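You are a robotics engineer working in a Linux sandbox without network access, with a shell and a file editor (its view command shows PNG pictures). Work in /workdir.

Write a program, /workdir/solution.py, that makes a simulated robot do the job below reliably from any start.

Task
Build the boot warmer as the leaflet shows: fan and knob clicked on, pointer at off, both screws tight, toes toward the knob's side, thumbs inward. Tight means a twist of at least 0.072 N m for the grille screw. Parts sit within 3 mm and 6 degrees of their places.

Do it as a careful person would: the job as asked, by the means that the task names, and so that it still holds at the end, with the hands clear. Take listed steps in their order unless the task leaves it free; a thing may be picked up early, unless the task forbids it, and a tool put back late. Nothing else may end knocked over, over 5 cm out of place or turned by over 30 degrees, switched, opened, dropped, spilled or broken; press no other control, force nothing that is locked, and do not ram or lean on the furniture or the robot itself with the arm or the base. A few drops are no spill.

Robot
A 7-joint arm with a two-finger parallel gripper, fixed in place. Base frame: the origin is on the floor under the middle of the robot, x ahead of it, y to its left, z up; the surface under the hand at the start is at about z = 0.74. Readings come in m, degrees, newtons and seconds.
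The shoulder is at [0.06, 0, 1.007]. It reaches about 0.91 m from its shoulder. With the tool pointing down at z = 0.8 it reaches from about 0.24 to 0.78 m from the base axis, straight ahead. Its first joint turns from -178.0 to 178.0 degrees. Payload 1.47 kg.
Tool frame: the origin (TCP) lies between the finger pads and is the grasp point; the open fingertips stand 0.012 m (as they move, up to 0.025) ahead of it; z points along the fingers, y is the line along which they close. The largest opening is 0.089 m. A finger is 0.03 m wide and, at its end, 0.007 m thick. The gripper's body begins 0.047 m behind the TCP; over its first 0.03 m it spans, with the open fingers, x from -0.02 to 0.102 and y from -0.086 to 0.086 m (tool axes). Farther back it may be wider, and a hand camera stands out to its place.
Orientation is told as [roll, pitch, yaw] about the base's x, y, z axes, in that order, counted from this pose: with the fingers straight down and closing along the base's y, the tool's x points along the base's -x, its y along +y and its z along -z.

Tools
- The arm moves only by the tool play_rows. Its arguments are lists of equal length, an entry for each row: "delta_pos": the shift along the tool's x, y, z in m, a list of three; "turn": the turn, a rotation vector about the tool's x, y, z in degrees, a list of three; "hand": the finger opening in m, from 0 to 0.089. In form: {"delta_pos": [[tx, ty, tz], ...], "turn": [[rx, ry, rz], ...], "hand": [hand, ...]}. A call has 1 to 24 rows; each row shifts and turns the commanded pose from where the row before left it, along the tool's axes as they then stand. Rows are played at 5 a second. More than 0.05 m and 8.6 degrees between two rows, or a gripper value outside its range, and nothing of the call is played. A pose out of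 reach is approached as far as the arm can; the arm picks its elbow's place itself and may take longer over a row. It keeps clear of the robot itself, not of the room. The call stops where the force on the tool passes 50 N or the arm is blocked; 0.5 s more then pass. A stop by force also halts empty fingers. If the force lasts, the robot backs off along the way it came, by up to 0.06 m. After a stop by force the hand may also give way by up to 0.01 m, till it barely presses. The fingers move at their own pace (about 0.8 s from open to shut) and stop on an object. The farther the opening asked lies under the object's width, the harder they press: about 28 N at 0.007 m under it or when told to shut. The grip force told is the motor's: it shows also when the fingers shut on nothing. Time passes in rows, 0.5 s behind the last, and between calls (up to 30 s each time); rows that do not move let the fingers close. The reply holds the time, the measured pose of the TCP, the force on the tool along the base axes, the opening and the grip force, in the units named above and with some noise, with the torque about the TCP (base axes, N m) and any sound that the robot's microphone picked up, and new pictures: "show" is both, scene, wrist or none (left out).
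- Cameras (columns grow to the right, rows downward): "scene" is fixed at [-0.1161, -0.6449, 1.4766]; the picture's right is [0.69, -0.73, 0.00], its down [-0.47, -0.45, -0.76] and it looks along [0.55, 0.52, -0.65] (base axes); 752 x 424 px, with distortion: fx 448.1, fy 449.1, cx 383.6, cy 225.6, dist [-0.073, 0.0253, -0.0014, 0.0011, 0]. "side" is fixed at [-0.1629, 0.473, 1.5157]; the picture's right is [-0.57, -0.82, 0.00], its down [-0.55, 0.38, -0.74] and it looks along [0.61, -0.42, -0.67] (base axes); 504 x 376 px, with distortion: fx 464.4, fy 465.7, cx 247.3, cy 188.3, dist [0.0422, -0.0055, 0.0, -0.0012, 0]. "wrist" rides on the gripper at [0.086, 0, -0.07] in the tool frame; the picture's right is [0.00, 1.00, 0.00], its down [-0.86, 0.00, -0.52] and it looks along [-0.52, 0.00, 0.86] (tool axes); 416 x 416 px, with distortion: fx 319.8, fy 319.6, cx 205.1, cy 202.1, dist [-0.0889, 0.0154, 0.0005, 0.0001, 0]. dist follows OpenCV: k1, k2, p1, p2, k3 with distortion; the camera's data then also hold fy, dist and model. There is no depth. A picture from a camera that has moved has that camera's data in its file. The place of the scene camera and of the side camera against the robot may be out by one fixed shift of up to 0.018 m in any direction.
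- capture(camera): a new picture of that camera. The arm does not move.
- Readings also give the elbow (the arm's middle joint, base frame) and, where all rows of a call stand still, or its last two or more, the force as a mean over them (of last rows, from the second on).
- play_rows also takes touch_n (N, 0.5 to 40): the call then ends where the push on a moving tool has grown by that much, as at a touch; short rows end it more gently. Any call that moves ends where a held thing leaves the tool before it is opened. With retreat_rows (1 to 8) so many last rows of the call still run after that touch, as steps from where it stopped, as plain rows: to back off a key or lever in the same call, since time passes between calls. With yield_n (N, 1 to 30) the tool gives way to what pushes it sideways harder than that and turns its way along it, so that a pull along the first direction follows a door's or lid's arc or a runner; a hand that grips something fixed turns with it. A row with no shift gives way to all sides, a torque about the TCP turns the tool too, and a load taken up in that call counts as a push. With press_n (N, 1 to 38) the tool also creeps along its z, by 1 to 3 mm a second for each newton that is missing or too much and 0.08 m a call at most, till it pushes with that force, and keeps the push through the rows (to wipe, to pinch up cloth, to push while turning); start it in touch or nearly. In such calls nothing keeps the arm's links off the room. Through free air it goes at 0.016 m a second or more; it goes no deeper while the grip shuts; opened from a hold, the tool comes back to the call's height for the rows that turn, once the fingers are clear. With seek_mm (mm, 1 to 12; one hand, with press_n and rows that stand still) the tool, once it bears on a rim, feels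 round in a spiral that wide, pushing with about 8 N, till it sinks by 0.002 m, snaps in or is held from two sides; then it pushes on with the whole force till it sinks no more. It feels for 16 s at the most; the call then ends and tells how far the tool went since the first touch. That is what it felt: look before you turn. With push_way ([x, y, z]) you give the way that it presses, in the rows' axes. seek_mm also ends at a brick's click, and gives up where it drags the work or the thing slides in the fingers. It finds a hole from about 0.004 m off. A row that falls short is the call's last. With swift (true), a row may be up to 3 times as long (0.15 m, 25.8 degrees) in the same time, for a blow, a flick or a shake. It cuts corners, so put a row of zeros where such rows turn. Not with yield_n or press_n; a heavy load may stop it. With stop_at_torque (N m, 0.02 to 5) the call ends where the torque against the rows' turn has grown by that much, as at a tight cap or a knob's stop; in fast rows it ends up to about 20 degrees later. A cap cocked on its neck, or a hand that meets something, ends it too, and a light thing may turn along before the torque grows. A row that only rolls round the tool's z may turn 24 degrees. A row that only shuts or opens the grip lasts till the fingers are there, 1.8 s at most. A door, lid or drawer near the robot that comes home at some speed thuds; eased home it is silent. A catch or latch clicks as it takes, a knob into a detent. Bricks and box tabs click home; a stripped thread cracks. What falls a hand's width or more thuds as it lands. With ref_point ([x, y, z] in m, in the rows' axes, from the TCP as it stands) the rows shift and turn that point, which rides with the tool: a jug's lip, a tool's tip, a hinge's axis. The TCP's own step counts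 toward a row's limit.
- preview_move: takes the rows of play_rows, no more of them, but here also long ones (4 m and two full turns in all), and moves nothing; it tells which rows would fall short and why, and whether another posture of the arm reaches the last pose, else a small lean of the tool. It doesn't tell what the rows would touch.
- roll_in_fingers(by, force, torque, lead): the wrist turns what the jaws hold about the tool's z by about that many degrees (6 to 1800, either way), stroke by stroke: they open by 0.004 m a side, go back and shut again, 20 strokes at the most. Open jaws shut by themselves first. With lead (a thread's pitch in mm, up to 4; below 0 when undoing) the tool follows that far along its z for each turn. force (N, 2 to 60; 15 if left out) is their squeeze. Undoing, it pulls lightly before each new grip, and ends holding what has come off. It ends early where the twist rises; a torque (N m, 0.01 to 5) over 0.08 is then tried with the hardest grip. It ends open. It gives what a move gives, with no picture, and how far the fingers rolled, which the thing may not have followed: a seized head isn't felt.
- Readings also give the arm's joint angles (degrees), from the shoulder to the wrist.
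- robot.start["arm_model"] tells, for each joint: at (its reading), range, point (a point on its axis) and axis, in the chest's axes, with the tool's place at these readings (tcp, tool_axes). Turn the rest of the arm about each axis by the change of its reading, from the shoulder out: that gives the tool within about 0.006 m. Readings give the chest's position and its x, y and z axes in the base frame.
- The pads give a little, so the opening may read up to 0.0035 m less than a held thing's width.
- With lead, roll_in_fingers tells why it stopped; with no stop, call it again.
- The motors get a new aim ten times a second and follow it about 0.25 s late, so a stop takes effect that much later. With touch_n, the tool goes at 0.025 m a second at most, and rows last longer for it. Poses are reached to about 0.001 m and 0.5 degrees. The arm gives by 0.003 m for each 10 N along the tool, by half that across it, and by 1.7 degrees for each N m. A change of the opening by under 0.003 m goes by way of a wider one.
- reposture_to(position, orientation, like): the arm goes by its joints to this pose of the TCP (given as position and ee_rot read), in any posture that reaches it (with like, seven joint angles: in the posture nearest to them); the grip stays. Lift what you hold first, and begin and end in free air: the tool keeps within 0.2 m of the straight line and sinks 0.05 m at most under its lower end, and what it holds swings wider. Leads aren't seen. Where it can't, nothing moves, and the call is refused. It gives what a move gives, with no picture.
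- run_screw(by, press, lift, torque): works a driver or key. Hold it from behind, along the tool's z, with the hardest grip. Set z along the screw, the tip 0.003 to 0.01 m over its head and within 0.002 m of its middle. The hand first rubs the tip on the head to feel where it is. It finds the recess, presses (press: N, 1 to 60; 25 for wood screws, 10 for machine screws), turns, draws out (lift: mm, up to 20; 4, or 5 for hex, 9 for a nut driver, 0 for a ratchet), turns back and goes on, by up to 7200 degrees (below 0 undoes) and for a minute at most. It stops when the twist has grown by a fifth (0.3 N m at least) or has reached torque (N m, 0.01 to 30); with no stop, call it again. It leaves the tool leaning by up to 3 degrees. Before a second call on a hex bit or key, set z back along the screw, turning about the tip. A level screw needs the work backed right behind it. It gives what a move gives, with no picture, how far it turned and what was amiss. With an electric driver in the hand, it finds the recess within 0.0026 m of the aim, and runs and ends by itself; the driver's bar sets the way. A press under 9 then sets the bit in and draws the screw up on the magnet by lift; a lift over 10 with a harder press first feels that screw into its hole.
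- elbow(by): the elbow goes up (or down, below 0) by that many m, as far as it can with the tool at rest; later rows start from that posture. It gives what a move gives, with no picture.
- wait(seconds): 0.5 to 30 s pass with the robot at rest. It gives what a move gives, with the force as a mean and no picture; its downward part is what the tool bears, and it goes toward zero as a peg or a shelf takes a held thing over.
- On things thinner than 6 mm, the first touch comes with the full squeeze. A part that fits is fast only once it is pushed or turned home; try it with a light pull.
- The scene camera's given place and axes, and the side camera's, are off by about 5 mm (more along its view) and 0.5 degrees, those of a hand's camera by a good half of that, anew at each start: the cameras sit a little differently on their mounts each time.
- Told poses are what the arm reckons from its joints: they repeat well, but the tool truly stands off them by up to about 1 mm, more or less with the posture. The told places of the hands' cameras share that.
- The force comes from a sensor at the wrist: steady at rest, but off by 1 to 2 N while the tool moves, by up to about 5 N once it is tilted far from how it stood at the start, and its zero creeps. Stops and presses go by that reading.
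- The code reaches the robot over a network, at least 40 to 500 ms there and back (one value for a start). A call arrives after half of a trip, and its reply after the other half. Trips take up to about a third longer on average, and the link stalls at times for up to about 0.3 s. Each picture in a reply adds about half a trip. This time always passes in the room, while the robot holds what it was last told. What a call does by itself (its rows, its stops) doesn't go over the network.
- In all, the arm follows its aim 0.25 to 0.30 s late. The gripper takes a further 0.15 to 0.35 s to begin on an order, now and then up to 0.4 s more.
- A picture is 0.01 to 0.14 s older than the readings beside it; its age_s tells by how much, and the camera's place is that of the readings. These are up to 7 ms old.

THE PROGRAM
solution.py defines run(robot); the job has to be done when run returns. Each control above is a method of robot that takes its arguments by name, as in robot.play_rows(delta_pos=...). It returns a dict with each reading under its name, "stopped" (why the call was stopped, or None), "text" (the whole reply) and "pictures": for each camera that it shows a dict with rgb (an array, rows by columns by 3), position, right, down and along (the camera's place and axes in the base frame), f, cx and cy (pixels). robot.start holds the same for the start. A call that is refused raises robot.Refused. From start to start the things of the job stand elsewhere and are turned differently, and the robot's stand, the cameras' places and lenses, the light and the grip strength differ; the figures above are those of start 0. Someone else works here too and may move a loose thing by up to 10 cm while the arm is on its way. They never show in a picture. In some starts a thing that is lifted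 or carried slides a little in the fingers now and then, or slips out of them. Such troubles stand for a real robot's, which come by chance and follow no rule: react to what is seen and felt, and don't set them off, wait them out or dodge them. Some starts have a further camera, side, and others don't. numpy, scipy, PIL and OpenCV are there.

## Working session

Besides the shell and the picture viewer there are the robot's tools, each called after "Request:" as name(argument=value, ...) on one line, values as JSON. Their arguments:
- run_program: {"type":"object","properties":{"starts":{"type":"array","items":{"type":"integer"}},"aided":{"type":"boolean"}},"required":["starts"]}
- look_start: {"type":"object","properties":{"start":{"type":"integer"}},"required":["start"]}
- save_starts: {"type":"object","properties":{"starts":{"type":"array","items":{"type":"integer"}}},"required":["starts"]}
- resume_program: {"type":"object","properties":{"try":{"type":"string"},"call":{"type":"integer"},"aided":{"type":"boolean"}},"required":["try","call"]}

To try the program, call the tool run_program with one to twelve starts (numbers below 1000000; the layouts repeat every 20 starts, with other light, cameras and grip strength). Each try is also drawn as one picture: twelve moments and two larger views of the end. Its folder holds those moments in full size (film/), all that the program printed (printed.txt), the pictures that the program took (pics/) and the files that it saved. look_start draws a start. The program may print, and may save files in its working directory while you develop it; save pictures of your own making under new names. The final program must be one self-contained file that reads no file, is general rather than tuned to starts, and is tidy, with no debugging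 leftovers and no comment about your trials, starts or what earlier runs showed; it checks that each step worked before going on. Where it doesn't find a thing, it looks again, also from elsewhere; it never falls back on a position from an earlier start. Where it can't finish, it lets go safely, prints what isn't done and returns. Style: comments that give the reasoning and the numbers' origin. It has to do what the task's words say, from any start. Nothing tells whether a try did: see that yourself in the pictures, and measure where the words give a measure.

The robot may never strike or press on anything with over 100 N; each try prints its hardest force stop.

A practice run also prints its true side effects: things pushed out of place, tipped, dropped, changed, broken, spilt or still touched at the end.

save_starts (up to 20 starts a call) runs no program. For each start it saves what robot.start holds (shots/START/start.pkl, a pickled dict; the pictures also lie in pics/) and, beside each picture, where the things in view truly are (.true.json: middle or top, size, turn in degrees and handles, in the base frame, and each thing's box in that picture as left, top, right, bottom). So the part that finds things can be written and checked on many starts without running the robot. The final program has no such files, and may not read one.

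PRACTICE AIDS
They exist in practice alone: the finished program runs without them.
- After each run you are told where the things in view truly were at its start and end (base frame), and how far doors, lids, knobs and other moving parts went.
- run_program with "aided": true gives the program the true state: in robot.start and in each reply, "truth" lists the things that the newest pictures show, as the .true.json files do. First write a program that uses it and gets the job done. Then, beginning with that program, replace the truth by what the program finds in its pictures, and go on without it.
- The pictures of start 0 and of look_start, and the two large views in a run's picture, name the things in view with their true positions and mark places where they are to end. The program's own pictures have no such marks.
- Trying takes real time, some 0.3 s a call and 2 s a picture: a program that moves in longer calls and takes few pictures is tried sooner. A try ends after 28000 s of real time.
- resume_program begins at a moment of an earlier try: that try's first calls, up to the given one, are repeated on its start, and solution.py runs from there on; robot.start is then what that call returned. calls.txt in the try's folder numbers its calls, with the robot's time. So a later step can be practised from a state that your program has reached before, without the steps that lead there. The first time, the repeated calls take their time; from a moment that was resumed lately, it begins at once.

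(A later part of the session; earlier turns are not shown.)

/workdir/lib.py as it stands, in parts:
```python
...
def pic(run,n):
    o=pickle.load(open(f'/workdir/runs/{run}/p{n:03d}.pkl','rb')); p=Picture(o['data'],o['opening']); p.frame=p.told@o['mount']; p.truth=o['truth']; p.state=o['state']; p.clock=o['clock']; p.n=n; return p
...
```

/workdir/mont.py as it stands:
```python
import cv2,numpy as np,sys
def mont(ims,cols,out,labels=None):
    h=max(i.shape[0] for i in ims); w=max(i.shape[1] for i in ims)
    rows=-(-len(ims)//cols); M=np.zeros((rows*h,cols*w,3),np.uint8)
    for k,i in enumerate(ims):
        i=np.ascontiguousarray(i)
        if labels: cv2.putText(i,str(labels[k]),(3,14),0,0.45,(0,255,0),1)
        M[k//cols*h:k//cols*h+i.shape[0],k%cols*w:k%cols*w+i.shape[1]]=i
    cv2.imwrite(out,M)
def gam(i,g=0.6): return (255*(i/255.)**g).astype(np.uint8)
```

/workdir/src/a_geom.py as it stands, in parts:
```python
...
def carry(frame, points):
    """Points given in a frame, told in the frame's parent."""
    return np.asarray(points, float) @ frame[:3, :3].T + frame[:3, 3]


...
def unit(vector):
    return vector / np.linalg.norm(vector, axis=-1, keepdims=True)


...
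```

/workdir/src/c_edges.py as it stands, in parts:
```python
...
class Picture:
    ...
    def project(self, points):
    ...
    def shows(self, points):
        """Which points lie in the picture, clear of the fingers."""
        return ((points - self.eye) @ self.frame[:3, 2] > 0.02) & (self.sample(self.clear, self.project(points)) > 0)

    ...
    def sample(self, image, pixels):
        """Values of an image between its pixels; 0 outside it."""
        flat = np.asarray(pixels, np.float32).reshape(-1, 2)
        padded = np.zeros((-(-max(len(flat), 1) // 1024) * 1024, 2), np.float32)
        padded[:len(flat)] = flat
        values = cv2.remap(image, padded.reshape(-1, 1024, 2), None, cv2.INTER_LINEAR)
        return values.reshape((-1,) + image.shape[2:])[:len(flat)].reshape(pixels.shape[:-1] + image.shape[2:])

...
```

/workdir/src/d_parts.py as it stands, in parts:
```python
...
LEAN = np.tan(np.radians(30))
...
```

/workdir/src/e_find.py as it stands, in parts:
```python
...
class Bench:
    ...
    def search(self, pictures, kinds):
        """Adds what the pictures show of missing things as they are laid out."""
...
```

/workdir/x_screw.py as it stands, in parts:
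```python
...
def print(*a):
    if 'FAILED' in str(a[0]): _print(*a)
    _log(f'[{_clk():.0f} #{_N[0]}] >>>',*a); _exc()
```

```bash
cd /workdir; cat M.sh; grep -n "run_\|>>>\|driver lean" runs/038_start40/log.txt | cut -c1-330 | sed -n 6,60p
```

```text
#!/bin/bash
# M.sh run fromline toline [width]: log lines (by the log's own numbering) without calls
sed -n "$2,$3p" runs/$1/log.txt | grep -v "^      #" | grep -v "^      pic" | grep -v "^   hold\|^   base\|true-held" | sed 's/GONE \[\] cpu.*//; s/ r\[-\?0.0, -\?0.0, / r[/; s/, 0.0\] r/] r/' | cut -c1-${4:-200}
307:   driver lean -2.0 G 24 cpu 0.2
316:      #240 run_  t372 p[0.4871, -0.0552, 0.9767] [-0.6, 1.0, 23.5] F[0.2, -0.2, 0.4] Tz0.0 op31.6/26.2 q7 149 ['turned: 232.0', 'stopped: the bit has found no recess']
318:[373 #241] >>> setback: a screw did not come tight (the bit has found no recess)
331:   driver lean -2.0 G 24 cpu 0.2
340:      #260 run_  t428 p[0.4918, -0.0503, 0.9762] [0.1, 1.2, 77.2] F[-0.1, -0.3, 0.0] Tz-0.01 op31.6/26.1 q7 97 ['turned: 51.0', 'stopped: the bit has found no recess']
342:[429 #261] >>> setback: a screw did not come tight (the bit has found no recess)
355:   driver lean -1.0 G 22 cpu 0.3
364:      #280 run_  t483 p[0.4917, -0.0502, 0.9761] [-0.2, 0.8, 76.4] F[-0.1, -0.2, 0.7] Tz0.0 op31.6/26.0 q7 97 ['turned: 51.0', 'stopped: the bit has found no recess']
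366:[484 #281] >>> setback: a screw did not come tight (the bit has found no recess)
379:   driver lean -1.0 G 22 cpu 0.1
388:      #300 run_  t557 p[0.4826, -0.051, 0.9834] [0.3, -0.3, 37.1] F[-0.2, -0.3, -0.7] Tz-0.02 op31.6/26.3 q7 135 ['turned: 473.0']
389:      #301 run_  t604 p[0.4836, -0.0508, 0.9819] [0.3, -0.2, 52.9] F[-0.1, -0.2, -0.9] Tz-0.01 op31.6/26.0 q7 120 ['turned: 910.0']
390:      #302 run_  t614 p[0.484, -0.0517, 0.9768] [-0.1, -0.2, 112.0] F[0.1, 0.0, 0.1] Tz0.0 op31.6/26.1 q7 61 ['turned: 120.0', 'stopped: the twist has grown']
391:      #303 run_  t626 p[0.4843, -0.0513, 0.9768] [0.3, 0.3, -82.1] F[-0.1, -0.1, 0.6] Tz-0.01 op31.6/26.3 q7 -104 ['turned: 4.0', 'stopped: the twist has grown']
393:[627 #304] >>> tightened: screw
406:   driver lean -1.0 G 22 cpu 0.2
415:      #323 run_  t704 p[0.5718, -0.0507, 0.9843] [-0.1, 1.0, -123.6] F[-1.1, -0.1, 4.5] Tz0.0 op31.6/26.3 q7 -63 ['turned: 0.0', 'stopped: the bit has found no recess']
417:[705 #324] >>> setback: a screw did not come tight (the bit has found no recess)
430:   driver lean -1.0 G 22 cpu 0.3
439:      #343 run_  t784 p[0.5748, -0.0486, 0.9852] [0.3, 1.7, 28.8] F[-0.4, 0.0, -0.6] Tz-0.01 op31.6/25.8 q7 144 ['turned: 41.0']
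440:      #344 run_  t817 p[0.5764, -0.0506, 0.9757] [-1.3, 2.2, 48.8] F[0.0, -0.1, 0.4] Tz-0.01 op31.6/26.1 q7 126 ['turned: 171.0', 'stopped: the bit has found no recess']
442:[818 #345] >>> setback: a screw did not come tight (the bit has found no recess)
455:   driver lean -2.0 G 22 cpu 0.2
464:      #364 run_  t905 p[0.5643, -0.0459, 0.9811] [-0.1, 2.0, 31.3] F[-0.3, 0.0, -0.9] Tz-0.01 op31.6/26.2 q7 143 ['turned: 362.0', 'stopped: it turns freely and follows no thread']
466:[906 #365] >>> setback: a screw did not come tight (it turns freely and follows no thread)
479:   driver lean -2.0 G 22 cpu 0.2
488:      #384 run_  t963 p[0.5792, -0.0461, 0.9757] [-1.0, 1.6, 49.5] F[0.4, 0.0, 0.2] Tz-0.02 op31.6/26.3 q7 126 ['turned: 21.0', 'stopped: the bit has found no recess']
490:[964 #385] >>> setback: a screw did not come tight (the bit has found no recess)
503:   driver lean -2.0 G 22 cpu 0.2
512:      #404 run_  t1052 p[0.5681, -0.0424, 0.98] [0.2, 2.4, 32.9] F[-0.1, 0.0, -0.9] Tz-0.01 op31.6/26.0 q7 142 ['turned: 382.0', 'stopped: it turns freely and follows no thread']
514:[1053 #405] >>> setback: a screw did not come tight (it turns freely and follows no thread)
527:   driver lean -2.0 G 22 cpu 0.2
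536:      #424 run_  t1105 p[0.5756, -0.048, 0.9752] [0.4, 2.4, 131.5] F[0.2, 0.0, 0.3] Tz-0.01 op31.6/25.6 q7 44 ['turned: 61.0', 'stopped: the bit has found no recess']
538:[1106 #425] >>> setback: a screw did not come tight (the bit has found no recess)
551:   driver lean -2.0 G 22 cpu 0.2
560:      #444 run_  t1166 p[0.584, -0.0493, 0.971] [0.1, 1.7, 96.2] F[1.1, 0.1, 0.8] Tz0.0 op31.6/25.9 q7 79 ['turned: 31.0', 'stopped: the bit has found no recess']
562:[1167 #445] >>> setback: a screw did not come tight (the bit has found no recess)
575:   driver lean -2.0 G 22 cpu 0.1
584:      #464 run_  t1228 p[0.5815, -0.0473, 0.9747] [0.8, 2.0, 66.2] F[0.6, -0.2, 1.0] Tz0.0 op31.6/25.9 q7 108 ['turned: 44.0', 'stopped: the bit has left its recess']
586:[1228 #465] >>> setback: a screw did not come tight (the bit has left its recess)
599:   driver lean -2.0 G 22 cpu 0.1
608:      #484 run_  t1318 p[0.5729, -0.0482, 0.9823] [1.2, 0.8, 28.6] F[-0.1, -0.1, -1.0] Tz-0.01 op31.6/26.5 q7 144 ['turned: 92.0']
609:      #485 run_  t1381 p[0.5728, -0.0459, 0.9821] [0.8, 0.4, -66.8] F[0.0, 0.1, -0.8] Tz-0.01 op31.6/26.1 q7 -119 ['turned: 0.0', 'stopped: the bit has found no recess']
611:[1382 #486] >>> setback: a screw did not come tight (the bit has found no recess)
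624:   driver lean -2.0 G 22 cpu 0.1
633:      #505 run_  t1433 p[0.5795, -0.0542, 0.9749] [0.3, 0.7, 48.2] F[0.3, 0.0, -0.4] Tz0.01 op31.6/26.2 q7 125 ['turned: 296.0', 'stopped: the bit has left its recess']
635:[1434 #506] >>> setback: a screw did not come tight (the bit has left its recess)
648:   driver lean -2.0 G 22 cpu 0.2
657:      #525 run_  t1490 p[0.5797, -0.0556, 0.9747] [0.5, 0.6, 34.5] F[0.0, -0.4, 0.1] Tz-0.01 op31.6/25.5 q7 138 ['turned: 324.0', 'stopped: the bit has left its recess']
659:[1491 #526] >>> setback: a screw did not come tight (the bit has left its recess)
672:   driver lean -2.0 G 22 cpu 0.2
681:      #545 run_  t1570 p[0.5793, -0.0554, 0.9792] [-0.1, 0.2, 28.8] F[0.3, -0.3, -0.7] Tz0.0 op31.6/26.2 q7 143 ['turned: 412.0', 'stopped: it turns freely and follows no thread']
683:[1571 #546] >>> setback: a screw did not come tight (it turns freely and follows no thread)
696:   driver lean -2.0 G 22 cpu 0.2
705:      #565 run_  t1633 p[0.5708, -0.0527, 0.9754] [1.2, -0.1, 81.1] F[-0.2, 0.5, 0.9] Tz0.0 op31.6/25.4 q7 92 ['turned: 225.0', 'stopped: the twist has grown']
```

```bash
cd /workdir; for r in runs/03[348]_*; do echo -n "$r: "; grep "run_\|driver lean\|tightened\|take screwdriver" $r/log.txt | python3 -c "
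import sys,re
o=[]
for l in sys.stdin:
    if 'lean' in l and 'driver lean' in l: m=re.search(r'lean (\S+) G (\d+)',l); o.append(f'[L{float(m[1]):.0f} G{m[2]}]')
    elif 'tightened' in l: o.append('OK;')
    elif 'take screwd' in l: o.append('TAKE')
    else:
        m=re.search(r'turned: ([-\d.]+)',l); s=re.search(r'stopped: (.*?)\'',l)
        if m: o.append(m[1][:-2]+({'the bit has found no recess':'N','the twist has grown':'T','it turns freely and follows no thread':'F','the bit has left its recess':'L'}.get(s[1],'?') if s else ''))
print(' '.join(o)[:420])
"; done; sed -n 280,345p runs/038_start40/log.txt | cut -c1-190
```

```text
runs/033_start3: runs/034_start21: TAKE [L-2 G22] 0N [L-1 G22] 586F [L-2 G22] 918 1003 167T 4T OK; [L-1 G22] 141L [L-2 G22] 483 1000 441T 4T OK; [L-2 G18]
runs/034_start25: TAKE [L-2 G24] 928 912 395T 4T OK; [L-2 G24] 838 1003 304T 0T OK; [L-4 G24]
runs/034_start26: TAKE [L-2 G24] 55T 65T [L-20 G18] [L-20 G18] [L-20 G18] [L-20 G18] [L-12 G22] 121 227T 35T [L-22 G24] [L-22 G24] [L-22 G24] [L4 G26] 0N [L-22 G24] [L-4 G26] 61 546L [L-4 G26] 576N [L-22 G24] [L-22 G24] [L-22 G24] [L-4 G26] 425L [L-4 G26] 183L
runs/034_start28: TAKE [L-8 G22] 748 970 969 55T 4T OK; [L-2 G16] 859 1091 205T 4T OK; [L-1 G14]
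runs/038_start40: TAKE [L-2 G24] 232N [L-2 G24] 51N [L-1 G22] 51N [L-1 G22] 473 910 120T 4T OK; [L-1 G22] 0N [L-1 G22] 41 171N [L-2 G22] 362F [L-2 G22] 21N [L-2 G22] 382F [L-2 G22] 61N [L-2 G22] 31N [L-2 G22] 44L [L-2 G22] 92 0N [L-2 G22] 296L [L-2 G22] 324L [L-2 G22] 412F [L-2 G22] 225T 71 546F [L-1 G20] 534 657F [L-1 G20] 47T 3T OK; [L-2 G22]
runs/038_start42: TAKE [L-2 G22] 797 0N [L0 G16] 716 657T 5T OK; [L-4 G12] 41 273N [L-10 G10] 909 874T 0N [L-12 G10] 34T 0N [L-12 G10] 0N [L-13 G8] [L-16 G8]
runs/038_start43: TAKE TAKE TAKE TAKE [L-2 G22] 849 1003 0N [L-1 G16] 485 484F [L-1 G16] 17T 0N [L-2 G14] 3T 0N [L-3 G14] 3T 0N [L-3 G14] 373L [L-4 G14] 3T 0T OK; [L-4 G10] 473 1093 532T 3T OK; [L-5 G10]
runs/038_start44: TAKE [L-8 G22] 888 913 440T 4T OK; [L-4 G22] 121 0N [L-2 G14] 816 970 297T 4T OK; [L-4 G14]
      picture 49
   review ['screwdriver 0.68 0.2mm 0d'] GONE [] cpu 0.2
      #209 play3  t272 p[0.3153, -0.0499, 0.8107] [-0.5, 0.2, -88.7] F[0.0, 0.0, 0.2] Tz0.0 op44.8/0.1 q7 -102 
      #210 play3 T4 t275 p[0.3149, -0.05, 0.7702] [-0.4, 0.2, -88.7] F[0.0, 0.0, 0.2] Tz0.0 op44.8/0.2 q7 -102 
      #211 play3  t277 p[0.3149, -0.05, 0.7703] [-0.4, 0.2, -88.7] F[0.0, 0.0, 0.4] Tz0.0 op33.6/24.3 q7 -102 
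      picture 50
      #213 play4  t278 p[0.3158, -0.0503, 0.8008] [-0.3, 0.0, -88.7] F[0.0, 0.1, -0.9] Tz0.0 op33.6/24.2 q7 -101 
      #214 play3  t280 p[0.3156, -0.0503, 0.8006] [-0.3, 0.0, -88.7] F[-0.1, 0.0, -0.8] Tz0.0 op33.6/24.3 q7 -101 
      #215 play3  t281 p[0.315, -0.0502, 0.901] [0.0, 0.2, -88.7] F[-0.1, -0.3, -1.0] Tz-0.01 op33.6/24.4 q7 -102 
      #216 repo  t283 p[0.5648, -0.0713, 0.995] [-0.1, -46.6, -89.9] F[-0.1, 0.7, -0.5] Tz0.03 op33.6/24.1 q7 -62 
      #217 play1  t284 p[0.5646, -0.0714, 0.9958] [0.0, -46.6, -89.9] F[-0.3, 0.5, -0.1] Tz0.05 op33.6/24.6 q7 -62 
      picture 51
   base 1.00 d[-0.9, 0.8, 0.0] r[0.0, 0.0, -0.2] (514.2,-50.4,795.0;-90.3)
      #219 play2  t285 p[0.5651, -0.0707, 0.9661] [-0.2, -47.2, -90.3] F[-0.1, 0.5, -0.1] Tz0.02 op33.6/24.4 q7 -58 
      #220 play3 T4 t289 p[0.5656, -0.0305, 0.9042] [-0.2, -47.2, -90.3] F[-0.6, 0.5, -0.2] Tz0.08 op33.6/24.0 q7 -51 
      #221 play2  t290 p[0.5657, -0.0179, 0.9101] [0.0, -42.0, -90.4] F[0.1, -0.9, 0.1] Tz0.01 op33.6/23.8 q7 -54 
      #222 play2  t291 p[0.5663, -0.0088, 0.9175] [-0.1, -36.7, -90.3] F[-0.1, -0.1, -0.3] Tz0.02 op33.3/23.7 q7 -57 
      #223 play2  t293 p[0.5653, -0.0001, 0.9248] [0.3, -31.6, -90.5] F[-0.1, -1.4, 0.2] Tz0.02 op31.9/27.1 q7 -60 
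      #224 play2  t294 p[0.5659, 0.0094, 0.9293] [-0.1, -26.2, -90.4] F[-0.3, -0.9, -0.8] Tz0.02 op31.6/26.8 q7 -64 
      #225 play2  t295 p[0.5658, 0.0199, 0.9342] [0.1, -21.2, -90.5] F[0.0, -0.9, -0.5] Tz0.0 op31.6/27.1 q7 -67 
      #226 play2  t296 p[0.5661, 0.0288, 0.9373] [0.0, -15.9, -90.4] F[-0.2, -1.3, -0.8] Tz0.01 op31.6/26.9 q7 -71 
      #227 play2  t297 p[0.5663, 0.0391, 0.9404] [-0.2, -10.5, -90.4] F[-0.1, -1.4, -0.5] Tz-0.01 op31.6/27.0 q7 -75 
      #228 play2  t298 p[0.5663, 0.0494, 0.9414] [-0.1, -5.3, -90.4] F[-0.1, -1.4, -0.5] Tz0.0 op31.6/26.2 q7 -78 
      #229 play2  t299 p[0.566, 0.0598, 0.9419] [0.2, -0.2, -90.4] F[-0.2, -1.6, -1.2] Tz0.0 op31.6/26.5 q7 -82 
      #230 play2  t300 p[0.5663, 0.0477, 0.9419] [0.1, 0.1, -90.5] F[0.2, 0.3, -0.3] Tz-0.01 op31.6/26.6 q7 -83 
      #231 play3  t302 p[0.5658, 0.0479, 1.0018] [-0.3, -0.2, -90.5] F[0.2, -0.1, -0.8] Tz0.0 op31.6/26.6 q7 -84 
      picture 52
   driver lean -2.0 G 24 cpu 0.2
      #233 play2  t303 p[0.566, 0.0478, 1.0444] [-0.3, -0.2, -90.5] F[0.2, -0.3, -1.4] Tz0.0 op31.6/26.5 q7 -84 
      #234 repo  t306 p[0.4851, -0.0502, 1.0456] [0.2, -0.1, 173.4] F[0.1, 0.1, -0.7] Tz-0.01 op31.6/26.5 q7 0 
      #235 play2  t307 p[0.4848, -0.0503, 1.0093] [0.2, -0.1, 173.4] F[0.1, -0.1, -0.7] Tz-0.01 op31.6/26.7 q7 0 
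      picture 53
   base 1.00 d[0.8, -0.1, 0.0] r[0.0, 0.0, 0.2] (514.0,-51.2,795.0;-90.1)
      #237 play2  t308 p[0.4854, -0.0505, 0.9945] [-0.2, -0.3, 172.9] F[0.0, 0.1, -0.8] Tz0.0 op31.6/26.4 q7 0 
      #238 play19 T2 t311 p[0.4852, -0.0511, 0.9835] [-0.1, -0.1, 172.9] F[0.4, -0.5, -0.5] Tz0.0 op31.6/26.2 q7 0 ["stopped in row 10: the force on the tool changed by as much as was asked;
      #239 play2  t312 p[0.4851, -0.0499, 0.9898] [-0.2, -0.3, 172.9] F[-0.1, 0.1, -1.0] Tz0.0 op31.6/27.1 q7 0 
      #240 run_  t372 p[0.4871, -0.0552, 0.9767] [-0.6, 1.0, 23.5] F[0.2, -0.2, 0.4] Tz0.0 op31.6/26.2 q7 149 ['turned: 232.0', 'stopped: the bit has found no recess']
      #241 play2  t373 p[0.4873, -0.0553, 0.9971] [-0.5, 1.0, 23.6] F[-0.1, 0.1, -1.0] Tz-0.01 op31.6/26.1 q7 149 
[373 #241] >>> setback: a screw did not come tight (the bit has found no recess)
      #242 play2  t374 p[0.4876, -0.0549, 1.0446] [-0.5, 1.0, 23.6] F[0.0, -0.1, -0.7] Tz-0.01 op31.6/26.6 q7 149 
      #243 repo  t380 p[0.5651, 0.0437, 1.0449] [0.0, -0.1, -89.9] F[-0.1, -0.1, -0.9] Tz0.0 op31.6/26.8 q7 -84 
      #244 play1  t381 p[0.5652, 0.0438, 1.0447] [0.0, -0.1, -90.0] F[-0.1, -0.2, -0.7] Tz0.0 op31.6/26.2 q7 -84 
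      picture 54
   base 1.00 d[-0.1, -0.1, 0.0] r[0.0, 0.0, -0.0] (513.9,-51.1,795.0;-90.1)
      #246 play2  t382 p[0.5646, 0.044, 1.0158] [-0.1, 0.1, -90.0] F[-0.2, -0.1, -0.7] Tz-0.01 op31.6/26.6 q7 -84 
      #247 play3 T4 t385 p[0.5646, 0.0438, 0.9547] [0.0, 0.1, -90.0] F[-0.2, 0.2, -0.6] Tz-0.01 op31.6/26.2 q7 -84 
      #248 play2  t386 p[0.5644, 0.0158, 0.9429] [-0.2, 0.6, -90.0] F[-0.7, 2.4, 0.2] Tz-0.01 op31.6/26.8 q7 -88 
      #249 play3  t388 p[0.5646, 0.0595, 0.943] [0.0, -0.5, -90.0] F[0.0, -1.8, -0.6] Tz-0.01 op31.6/26.5 q7 -82 
      #250 play2  t389 p[0.5647, 0.0472, 0.9432] [0.0, 0.1, -90.0] F[0.0, -0.3, -0.9] Tz0.0 op31.6/26.7 q7 -84 
      #251 play3  t390 p[0.5644, 0.047, 1.0033] [0.0, 0.1, -90.0] F[0.0, 0.0, -0.8] Tz-0.01 op31.6/26.2 q7 -84 
      picture 55
   driver lean -2.0 G 24 cpu 0.2
      #253 play2  t391 p[0.5646, 0.0469, 1.044] [-0.1, 0.1, -90.0] F[-0.1, -0.1, -1.0] Tz-0.01 op31.6/26.0 q7 -84 
      #254 repo  t394 p[0.4842, -0.0507, 1.0451] [-0.1, 0.1, 173.4] F[0.0, 0.2, -1.0] Tz0.0 op31.6/26.5 q7 -1 
      #255 play2  t395 p[0.4847, -0.0507, 1.0101] [0.0, 0.1, 173.2] F[-0.2, 0.3, -0.7] Tz-0.01 op31.6/25.7 q7 -0 
      picture 56
   base 1.00 d[0.2, 0.1, 0.0] r[0.0, 0.0, 0.0] (514.0,-51.3,795.0;-90.1)
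      #257 play2  t396 p[0.4848, -0.0509, 0.9945] [0.0, -0.1, 173.5] F[0.0, 0.1, -0.5] Tz-0.01 op31.6/26.5 q7 -1 
      #258 play19 T2 t399 p[0.4843, -0.0509, 0.9824] [-0.1, -0.2, 173.5] F[-0.6, 0.1, -0.5] Tz-0.01 op31.6/26.7 q7 -1 ["stopped in row 10: the force on the tool changed by as much as was ask
      #259 play2  t400 p[0.4848, -0.0511, 0.989] [0.0, -0.1, 173.5] F[0.0, -0.2, -1.0] Tz-0.01 op31.6/26.3 q7 -1 
      #260 run_  t428 p[0.4918, -0.0503, 0.9762] [0.1, 1.2, 77.2] F[-0.1, -0.3, 0.0] Tz-0.01 op31.6/26.1 q7 97 ['turned: 51.0', 'stopped: the bit has found no recess']
      #261 play2  t429 p[0.4916, -0.0502, 0.9962] [0.1, 1.3, 77.0] F[-0.2, 0.0, -0.8] Tz-0.01 op31.6/26.9 q7 97 
[429 #261] >>> setback: a screw did not come tight (the bit has found no recess)
      #262 play2  t430 p[0.492, -0.0482, 1.0449] [0.2, 1.6, 77.0] F[-0.2, 0.1, -0.8] Tz-0.01 op31.6/26.7 q7 97 
      #263 repo  t435 p[0.5654, 0.0419, 1.0454] [0.1, 0.1, -89.9] F[-0.3, -0.2, -0.6] Tz-0.01 op31.6/26.7 q7 -85 
      #264 play1  t436 p[0.5653, 0.0418, 1.045] [0.0, 0.1, -90.0] F[-0.3, -0.1, -0.7] Tz-0.01 op31.6/26.2 q7 -85 Traceback (most recent call last):
  File "<string>", line 5, in <module>
    if 'lean' in l and 'driver lean' in l: m=re.search(r'lean (\S+) G (\d+)',l); o.append(f'[L{float(m[1]):.0f} G{m[2]}]')
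                                                                                                     ~^^^
TypeError: 'NoneType' object is not subscriptable
```

```bash
cd /workdir; cat x_drv.py | head -50; ls runs | tr '\n' ' '
```

```text
def _rows(self,steps,**k):
    a=self.arm; a.note(self.robot.play_rows(delta_pos=[[0,0,z] for z,t in steps],turn=[[0,0,t] for z,t in steps],hand=[0.0]*len(steps),**k)); a.aim=a.tool; return a.reply
def _drive(self,seat):
    def over(height,turn=0):
        point=carry(self.bench.base.frame,[*seat.frame[:2,3],height]); return pose(point+self.hold[2,3]*UP+SHAFT*UP,tool_axes(azimuth(point)+turn))
    self.travel(over(0.04)); self.go(over(0.04)); self.check_base(self.arm.look(),(6,4,3,2))
    self.go(over(0.024)); self.go(over(0.024,135))
    self.arm.move(over(0,135),touch=2,stride=3*MM); _log('touched')
    for k in range(13):
        _rows(self,[(1.5*MM,0)]+[(0.05*MM,22.5)]*4,stop_at_torque=0.2)
        if not self.arm.reply['stopped']: _rows(self,[(0.05*MM,22.5)]*8,stop_at_torque=0.2)
        if self.arm.reply['stopped']: break
        _rows(self,[(-5*MM,0)]+[(0,-22.5)]*12); self.arm.look()
        _rows(self,[(3*MM,0)]*3,touch_n=2)
    _log('strokes',k)
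    for k in range(3): _rows(self,[(0,2)])
    self.go(raised(self.arm.aim,0.02)); self.arm.look()
    self.hold=pose([0,0,self.hold[2,3]])
Job.drive=_drive
_in_s=Job.in_socket
Job.in_socket=lambda s,o,h,sh:_in_s(s,110.8 if o==109.5 else o,h,sh)
_fd=Job.follow_driver
def _fol(s):
    if s.hold[2,2]>.9: s.check_base(s.arm.look(),(10,6,4,3,2)); return 0
    return _fd(s)
Job.follow_driver=_fol
def _go_on(j): j.tighten_screws(0)
002_start1 003_start0 004_start0 005_start0 006_start0 007_start0 008_start0 009_start0 010_start0 011_start0 012_start0 013_start0 014_start0 015_start0 016_start0 017_start0 018_start0 019_start0 020_start0 021_start0 022_start0 023_start0 023_start1 023_start10 023_start11 023_start2 023_start3 023_start4 023_start5 023_start6 023_start7 023_start8 023_start9 024_start0 025_start0 026_start0 027_start0 028_start0 029_start11 029_start15 029_start4 029_start7 030_start0 030_start11 030_start15 030_start4 031_start0 031_start11 031_start15 031_start4 032_start1 032_start2 032_start3 032_start5 033_start3 034_start21 034_start25 034_start26 034_start28 035_start25 035_start26 035_start29 035_start32 036_start25 036_start26 036_start29 036_start30 037_start25 037_start26 037_start29 037_start30 038_start40 038_start42 038_start43 038_start44 
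```

```bash
cd /workdir; cat > drvstat.py <<'E'
import sys,re,glob
for r in sorted(sum([glob.glob('runs/'+a+'*/log.txt') for a in sys.argv[1:]],[])):
  o=[]
  for l in open(r):
    m=re.search(r'driver lean (\S+) G (\d+)',l)
    if m: o.append(f'[L{float(m[1]):.0f} G{m[2]}]')
    elif 'tightened' in l: o.append('OK;')
    elif 'take screwd' in l: o.append('TAKE')
    elif ' run_' in l:
        m=re.search(r'turned: ([-\d.]+)',l); s=re.search(r'stopped: (.*?)\'',l)
        if m: o.append(m[1][:-2]+({'the bit has found no recess':'N','the twist has grown':'T','it turns freely and follows no thread':'F','the bit has left its recess':'L'}.get(s[1],'?') if s else ''))
  if o: print(r[5:-8],' '.join(o)[:300])
E
python3 drvstat.py 02 030 031 032; python3 - <<'E'
from lib import *
run='038_start40'
ims=[]
for n in (50,52,53,56,59,62,65,68):
    p=pic(run,n); ims.append(gam(p.rgb,0.7)[...,::-1].copy())
mont(ims,4,'v/a.png',[50,52,53,56,59,62,65,68])
E
```

```text
031_start0 TAKE 462 730 913 144T OK; 949 910 440T
031_start11 TAKE 0N TAKE TAKE
032_start1 TAKE 483 1001 623T 4T OK; 0N 908 820 349T 4T OK;
032_start2 TAKE 51N
032_start3 TAKE 616N 351 505N 62T 4T OK; 481 971 970 225T 4T OK;
```

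View /workdir/v/a.png

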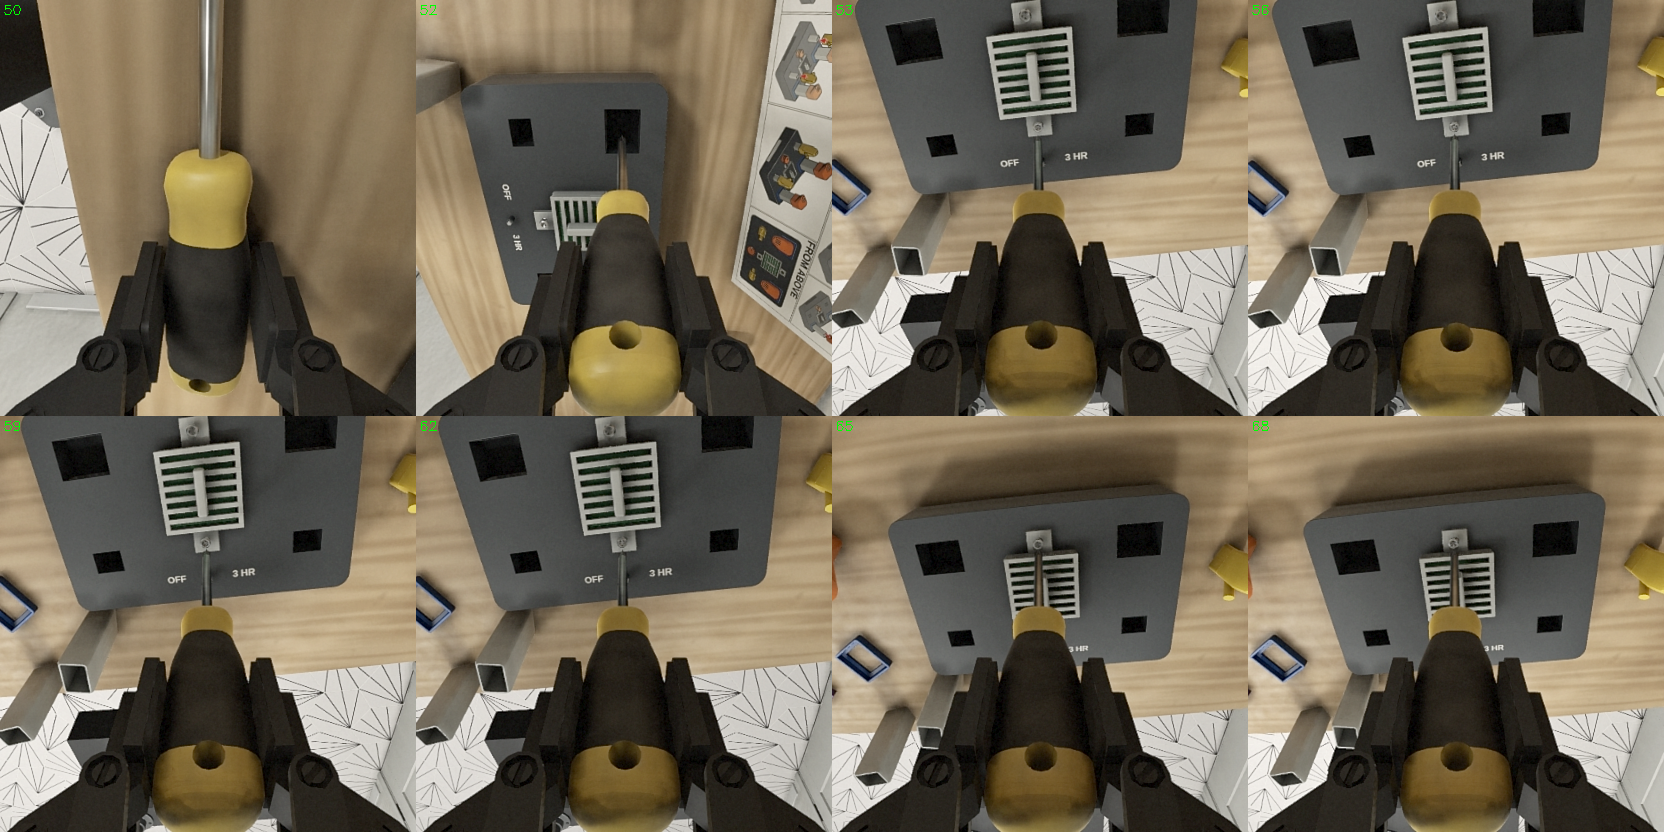

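```bash
cd /workdir; grep -l "roll_in" runs/*/calls.txt | tr '\n' ' '; echo; grep -c "run_screw" runs/0[0-3]*/calls.txt | grep -v ":0" | tr '\n' ' '; echo; grep -l "stop_at_torque" runs/*/calls.txt | tr '\n' ' '; echo; ls v | tr '\n' ' ' | cut -c1-600; echo; for f in $(grep -l "roll_in" runs/*/calls.txt); do grep "roll_in" $f | cut -c1-250 | head -5; done
```

```text
runs/008_start0/calls.txt 
runs/018_start0/calls.txt:1 runs/019_start0/calls.txt:5 runs/020_start0/calls.txt:14 runs/021_start0/calls.txt:4 runs/025_start0/calls.txt:4 runs/026_start0/calls.txt:4 runs/027_start0/calls.txt:4 runs/028_start0/calls.txt:4 runs/031_start0/calls.txt:7 runs/031_start11/calls.txt:1 runs/032_start1/calls.txt:9 runs/032_start2/calls.txt:1 runs/032_start3/calls.txt:10 runs/034_start21/calls.txt:11 runs/034_start25/calls.txt:8 runs/034_start26/calls.txt:11 runs/034_start28/calls.txt:9 runs/038_start40/calls.txt:28 runs/038_start42/calls.txt:13 runs/038_start43/calls.txt:18 runs/038_start44/calls.txt:10 

a.png a0.png a1.png b.png c.png s0.png sc0.png sc1.png sc2.png sc3.png sc4.png top.png 

72 124.5 s roll_in_fingers
74 144.1 s roll_in_fingers
76 146.4 s roll_in_fingers
78 148.7 s roll_in_fingers
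```

```bash
cd /workdir; ls runs/008_start0 | head -20; tail -n 30 runs/008_start0/printed.txt | cut -c1-420; ls runs/022_start0 runs/024_start0 | head -30; grep -il "leaf" -r runs/00[3-7]*/ -m1 | head
```

```text
calls.txt
fan_done.pkl
fan_done.png
fan_over.pkl
fan_over.png
film
film.png
filter_done.pkl
filter_done.png
filter_over.pkl
filter_over.png
grille_done.pkl
grille_done.png
grille_over.pkl
grille_over.png
log.txt
pics
printed.txt
roll0.pkl
roll0.png
runs/022_start0:
calls.txt
d_arc1.pkl
d_arc1.png
d_arc10.pkl
d_arc10.png
d_arc10_o.png
d_arc1_o.png
d_arc2.pkl
d_arc2.png
d_arc2_o.png
d_arc3.pkl
d_arc3.png
d_arc3_o.png
d_arc4.pkl
d_arc4.png
d_arc4_o.png
d_arc5.pkl
d_arc5.png
d_arc5_o.png
d_arc6.pkl
d_arc6.png
d_arc6_o.png
d_arc7.pkl
d_arc7.png
d_arc7_o.png
d_arc8.pkl
d_arc8.png
d_arc8_o.png
d_arc9.pkl
runs/003_start0/solution.py
runs/004_start0/solution.py
runs/006_start0/grip4.png
runs/007_start0/film.pnggrep: runs/006_start0/grip4.png: binary file matches
grep: runs/007_start0/film.png: binary file matches
```

```bash
cd /workdir; python3 - <<'E'
from lib import *
# rectify the leaflet from the survey pictures
run='038_start44'; st=pic(run,20).state; Lf=st['leaflet']
u,v=np.meshgrid(np.linspace(-.21,.21,1260),np.linspace(.257,0,891)); P=carry(Lf,np.stack([u,v*LEAN,v],-1).reshape(-1,3)).reshape(891,1260,3)
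best=np.full(u.shape,1e9); im=np.zeros(u.shape+(3,),np.uint8)
for f in sorted(glob.glob(f'runs/{run}/p*.pkl')):
    p=pic(run,int(f[-7:-4]))
    if p.state is None: p.frame=p.told@st['mount']
    d=np.linalg.norm(P-p.eye,axis=2); sh=p.shows(P.reshape(-1,3)).reshape(u.shape)
    if p.state and (p.state['held'] or p.n>45): continue
    n=Lf[:3,:3]@unit(np.array([0,-1,LEAN])); c=((p.eye-P)@n)/d
    q=d/np.maximum(c,.05)**.7; m=sh&(q<best); best[m]=q[m]; im[m]=p.sample(p.rgb,p.project(P))[m]
cv2.imwrite('v/a.png',im[...,::-1])
E
```

```text
(no output)
```

View /workdir/v/a.png

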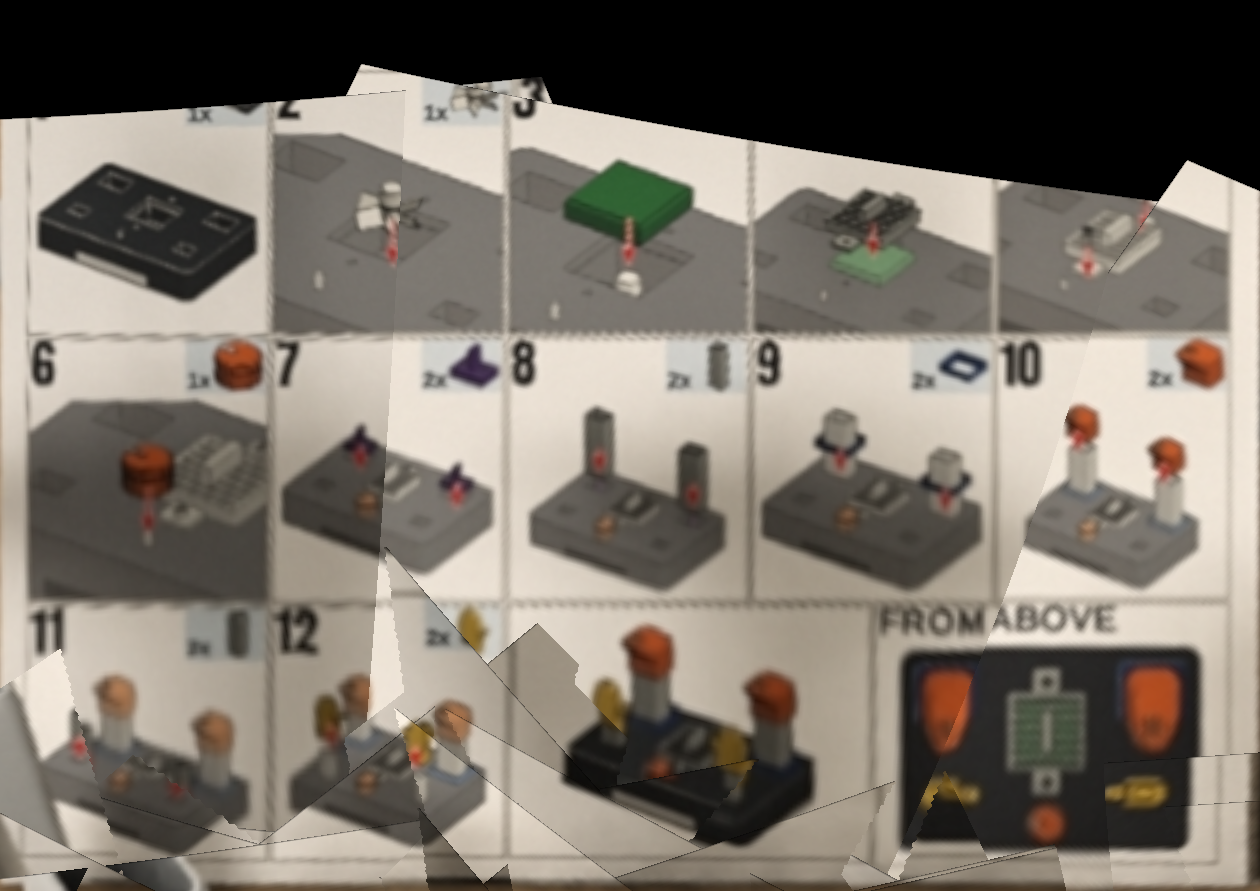

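```bash
cd /workdir; grep -n -i -A3 "roll" runs/008_start0/log.txt | cut -c1-420 | head -30; grep -n -i -B6 -A8 "roll_in" runs/008_start0/solution.py | cut -c1-200 | tail -30; ls runs/008_start0 | tr '\n' ' '; ls runs/003_start0 runs/004_start0 | tr '\n' ' ' | cut -c1-700
```

```text
35:roll t 124.5 p [0.4844, -0.0505, 0.8279] [0.3, -0.3, 80.6] F [-2.0, -0.1, -0.5] T [0.05, 0.04, 0.09] op 0.0145 0.2 | ['mean force: [-1.8, -0.26, 0.1]', 'fingers rolled: 1.0', 'strokes: 2', 'stopped: the twist at the wrist rose to the torque asked for']
36-    -> foot at -6.4 uv [ -0.5 -29.2]
37:roll t 144.1 p [0.4826, -0.0503, 0.832] [0.2, -0.5, 79.4] F [-0.1, -0.4, 0.5] T [0.04, -0.02, 0.0] op 0.0 22.9 | ['mean force: [-0.02, -0.66, 2.09]', 'fingers rolled: 1.0', 'strokes: 1', 'stopped: the grip shut on nothing']
38-    -> foot at -2.3 uv [ -0.7 -31. ]
39:roll t 146.4 p [0.4828, -0.0503, 0.832] [0.2, -0.5, 79.4] F [0.0, -0.3, 0.1] T [0.08, 0.02, 0.0] op 0.0 22.9 | ['mean force: [-0.11, -0.38, 0.17]', 'fingers rolled: 0.0', 'strokes: 0', 'stopped: the jaws are shut, and hold nothing']
40-    -> foot at -2.3 uv [ -0.7 -30.8]
41:roll t 148.7 p [0.4828, -0.0503, 0.832] [0.2, -0.5, 79.4] F [-0.1, -0.3, -0.1] T [0.06, 0.0, 0.0] op 0.0 22.4 | ['mean force: [0.08, -0.36, 0.07]', 'fingers rolled: 0.0', 'strokes: 0', 'stopped: the jaws are shut, and hold nothing']
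42-    -> foot at -2.3 uv [ -0.7 -30.8]
19-    h=pick(a,'screw',(0.5943,-0.3727),0.0155,90,0.009)
20-    a.snap('screw_held')
21-    put(a,'screw',0,-29,90,h,8,-8,touch=2)
22-    a.snap('screw_in')
23-    press(a,'screw',h,4)
24-    for i in range(4):
25:        a.last=robot.roll_in_fingers(by=360,lead=0.8,torque=0.075); a.sync(); foot(a,h,'roll'); a.snap(f'roll{i}')
calls.txt fan_done.pkl fan_done.png fan_over.pkl fan_over.png film film.png filter_done.pkl filter_done.png filter_over.pkl filter_over.png grille_done.pkl grille_done.png grille_over.pkl grille_over.png log.txt pics printed.txt roll0.pkl roll0.png roll1.pkl roll1.png roll2.pkl roll2.png roll3.pkl roll3.png screw_held.pkl screw_held.png screw_in.pkl screw_in.png screw_over.pkl screw_over.png solution.py runs/003_start0: calls.txt film film.png leaf0.pkl leaf0.png leaf1.pkl leaf1.png leaf2.pkl leaf2.png leaf3.pkl leaf3.png leaf4.pkl leaf4.png leaf5.pkl leaf5.png leaf6.pkl leaf6.png leaf7.pkl leaf7.png leaf8.pkl leaf8.png pics printed.txt solution.py  runs/004_start0: base0.pkl base0.png base1.pkl base1.png base2.pkl base2.png base3.pkl base3.png base4.pkl base4.png block0.pkl block0.png block1.pkl block1.png block2.pkl block2.png block3.pkl block3.png block4.pkl block4.png calls.txt drv0.pkl drv0.png drv1.pkl drv1.png drv2.pkl drv2.png drv3.pkl drv3.png drv4.pkl drv4.png fan0.pkl fan0.png fan1.pkl fan1.png fan2.pkl fan2.png fan3.pkl fan3.png fan4.pkl fan4.png film film.png filt0.pkl filt0.pn
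```

```bash
cd /workdir; python3 - <<'E'
from lib import *
ims=[cv2.resize(cv2.imread(f'runs/003_start0/leaf{i}.png'),(520,520),interpolation=cv2.INTER_CUBIC) for i in (0,1,2)]
mont(ims,3,'v/a.png',[0,1,2])
E
sed -n 28,36p runs/008_start0/log.txt | cut -c1-300; grep -n "shape\|screw" shots/0/pics/*scene.true.json | head -5 | cut -c1-300
```

```text
    -> foot at -0.3 uv [ 0.  15.8]
screw shut t 99.5 p [0.5944, -0.3718, 0.7798] [0.0, 0.1, 90.0] F [-0.1, 0.1, -0.1] T [-0.01, -0.02, 0.0] op 0.0087 27.6 | ['mean force: [-0.2, 0.2, -0.26]']
   err [ 0.1  0.9 -0.5]
screw touch t 110.8 p [0.4848, -0.0503, 0.8275] [0.1, 0.0, 89.9] F [0.0, -0.3, 0.9] T [0.11, -0.04, 0.02] op 0.0087 28.4 | ["stopped in row 6: the force on the tool changed by as much as was asked; the commanded pose now lies on the row's line, as far along as the tool got"]
    -> foot at -6.8 uv [ -0.7 -28.8]
screw press 4 {} t 113.0 p [0.4849, -0.0503, 0.8275] [0.1, -0.1, 89.9] F [-2.8, 1.2, 3.3] T [0.08, -0.03, 0.01] op 0.0087 28.1 | ['mean force: [-2.8, 1.05, 3.8]']
    -> foot at -6.8 uv [ -0.7 -28.7]
roll t 124.5 p [0.4844, -0.0505, 0.8279] [0.3, -0.3, 80.6] F [-2.0, -0.1, -0.5] T [0.05, 0.04, 0.09] op 0.0145 0.2 | ['mean force: [-1.8, -0.26, 0.1]', 'fingers rolled: 1.0', 'strokes: 2', 'stopped: the twist at the wrist rose to the torque asked for']
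    -> foot at -6.4 uv [ -0.5 -29.2]
1:{"time_s": 0.0, "things": [{"name": "filter pad", "centre": [0.338, -0.38, 0.748], "size": [0.058, 0.058, 0.016], "yaw": 76.0, "tilt": 0, "foot_top_z": [0.74, 0.756], "box": [431, 321, 474, 360]}, {"name": "fan grille", "centre": [0.382, -0.262, 0.752], "size": [0.066, 0.108, 0.025], "yaw": -107.0
```

View /workdir/v/a.png

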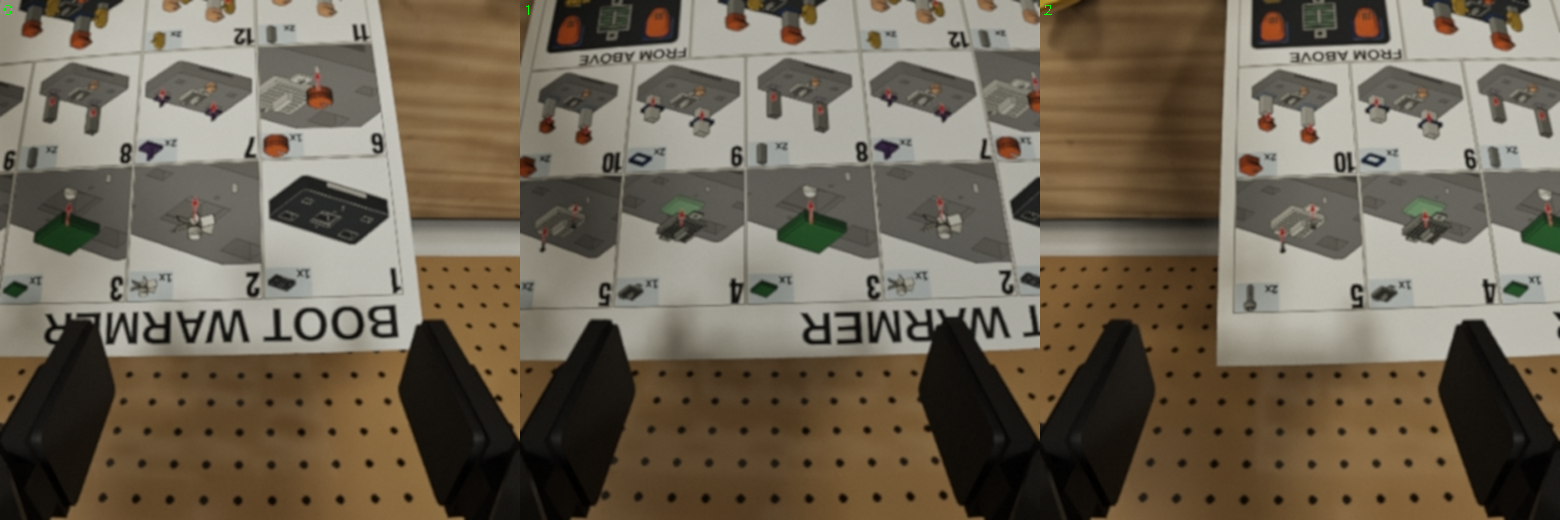

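```bash
cd /workdir; grep -l "strokes" runs/*/log.txt | tr '\n' ' '; echo; grep -l "stop_at_torque" runs/*/solution.py | tr '\n' ' '; echo; for r in 018 019 020 021 022 025 026 027 028; do echo == $r; grep -i "turned\|stopped" runs/${r}_start0/log.txt runs/${r}_start0/printed.txt 2>/dev/null | grep -i "turned" | sed 's/.*txt://' | sed "s/'mean force[^]]*\]', //" | cut -c1-210 | head -8; grep -o "run_screw([^)]*)" runs/${r}_start0/solution.py | sort | uniq | head -3; done
```

```text
runs/008_start0/log.txt runs/033_start3/log.txt 
runs/014_start0/solution.py runs/015_start0/solution.py runs/016_start0/solution.py runs/033_start3/solution.py 
== 018
run t 242.9 p [0.484, -0.0509, 0.9861] [0.7, 0.5, 32.5] F [-0.2, -0.2, -1.1] T [0.03, -0.03, 0.01] op 0.0315 28.1 | ['turned: 92.0']
run_screw(by=3000,press=8,lift=4,torque=0.12)
== 019
turned: 970.0
{'stopped': None, 'clock': 294.3, 'position': [0.4826, -0.0497, 0.9844], 'ee_rot': [0.2, 1.0, 48.5], 'force': [-0.7, 0.0, -0.8], 'torque': [0.0, -0.1, 0.01], 'opening': 0.0315, 'gripper_force': 28.2, 'joint ang
turned: 970.0
{'stopped': None, 'clock': 348.6, 'position': [0.4827, -0.0508, 0.9824], 'ee_rot': [0.4, 1.1, 64.4], 'force': [-0.1, -0.1, -0.7], 'torque': [0.01, -0.03, 0.02], 'opening': 0.0315, 'gripper_force': 27.8, 'joint 
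turned: 662.0
{'stopped': 'the twist has grown', 'clock': 388.0, 'position': [0.4839, -0.0509, 0.9763], 'ee_rot': [0.1, 1.5, 122.8], 'force': [-0.4, 0.4, 0.8], 'torque': [-0.05, -0.08, 0.02], 'opening': 0.0315, 'gripper_forc
turned: 3.0
{'stopped': 'the twist has grown', 'clock': 400.7, 'position': [0.4861, -0.051, 0.9764], 'ee_rot': [-0.1, 1.7, -72.1], 'force': [-0.3, 0.1, 0.8], 'torque': [-0.03, -0.05, 0.02], 'opening': 0.0315, 'gripper_forc
run_screw(by=3000,press=8,lift=4,torque=0.12)
== 020
0.05 t 389.1 p [0.4834, -0.0503, 0.9765] [0.2, 1.8, 132.2] F [-0.5, 0.4, 1.0] T [-0.04, -0.06, 0.02] op 0.0315 28.2 | ['turned: 662.0', 'stopped: the twist has grown']
0.05 t 401.5 p [0.486, -0.0503, 0.9763] [0.0, 1.7, -60.2] F [-1.1, 0.7, 1.2] T [-0.07, -0.12, 0.02] op 0.0315 27.8 | ['turned: 0.0', 'stopped: the twist has grown']
0.07 t 409.5 p [0.4869, -0.05, 0.9761] [-0.4, 1.5, -70.9] F [-0.8, -0.1, 0.6] T [0.04, -0.1, 0.02] op 0.0315 27.7 | ['turned: 0.0', 'stopped: the twist has grown']
0.09 t 417.3 p [0.4864, -0.0499, 0.9761] [-0.2, 1.3, -79.7] F [-0.5, -0.2, 1.1] T [0.0, -0.06, 0.01] op 0.0315 27.6 | ['turned: 0.0', 'stopped: the twist has grown']
0.12 t 425.1 p [0.4857, -0.0499, 0.9763] [0.0, 1.2, -89.4] F [-0.6, 0.1, 0.7] T [-0.04, -0.07, 0.02] op 0.0315 28.1 | ['turned: 4.0', 'stopped: the twist has grown']
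0.15 t 433.0 p [0.4861, -0.0504, 0.9763] [0.0, 1.3, -99.9] F [-0.1, 0.0, 0.4] T [-0.01, 0.0, 0.02] op 0.0315 28.2 | ['turned: 0.0', 'stopped: the twist has grown']
0.2 t 443.6 p [0.485, -0.0504, 0.9762] [0.4, 1.3, -110.3] F [0.0, -0.2, 0.5] T [0.01, -0.02, 0.02] op 0.032 28.2 | ['turned: 0.0', 'stopped: the twist has grown']
0.25 t 451.5 p [0.4863, -0.0498, 0.9763] [0.3, 1.0, -120.2] F [-0.1, 0.2, 0.2] T [-0.05, -0.07, 0.01] op 0.032 27.6 | ['turned: 3.0', 'stopped: the twist has grown']
run_screw(by=900,press=10,lift=4,torque=T)
== 021
== 022
== 025
== 026
== 027
== 028
```

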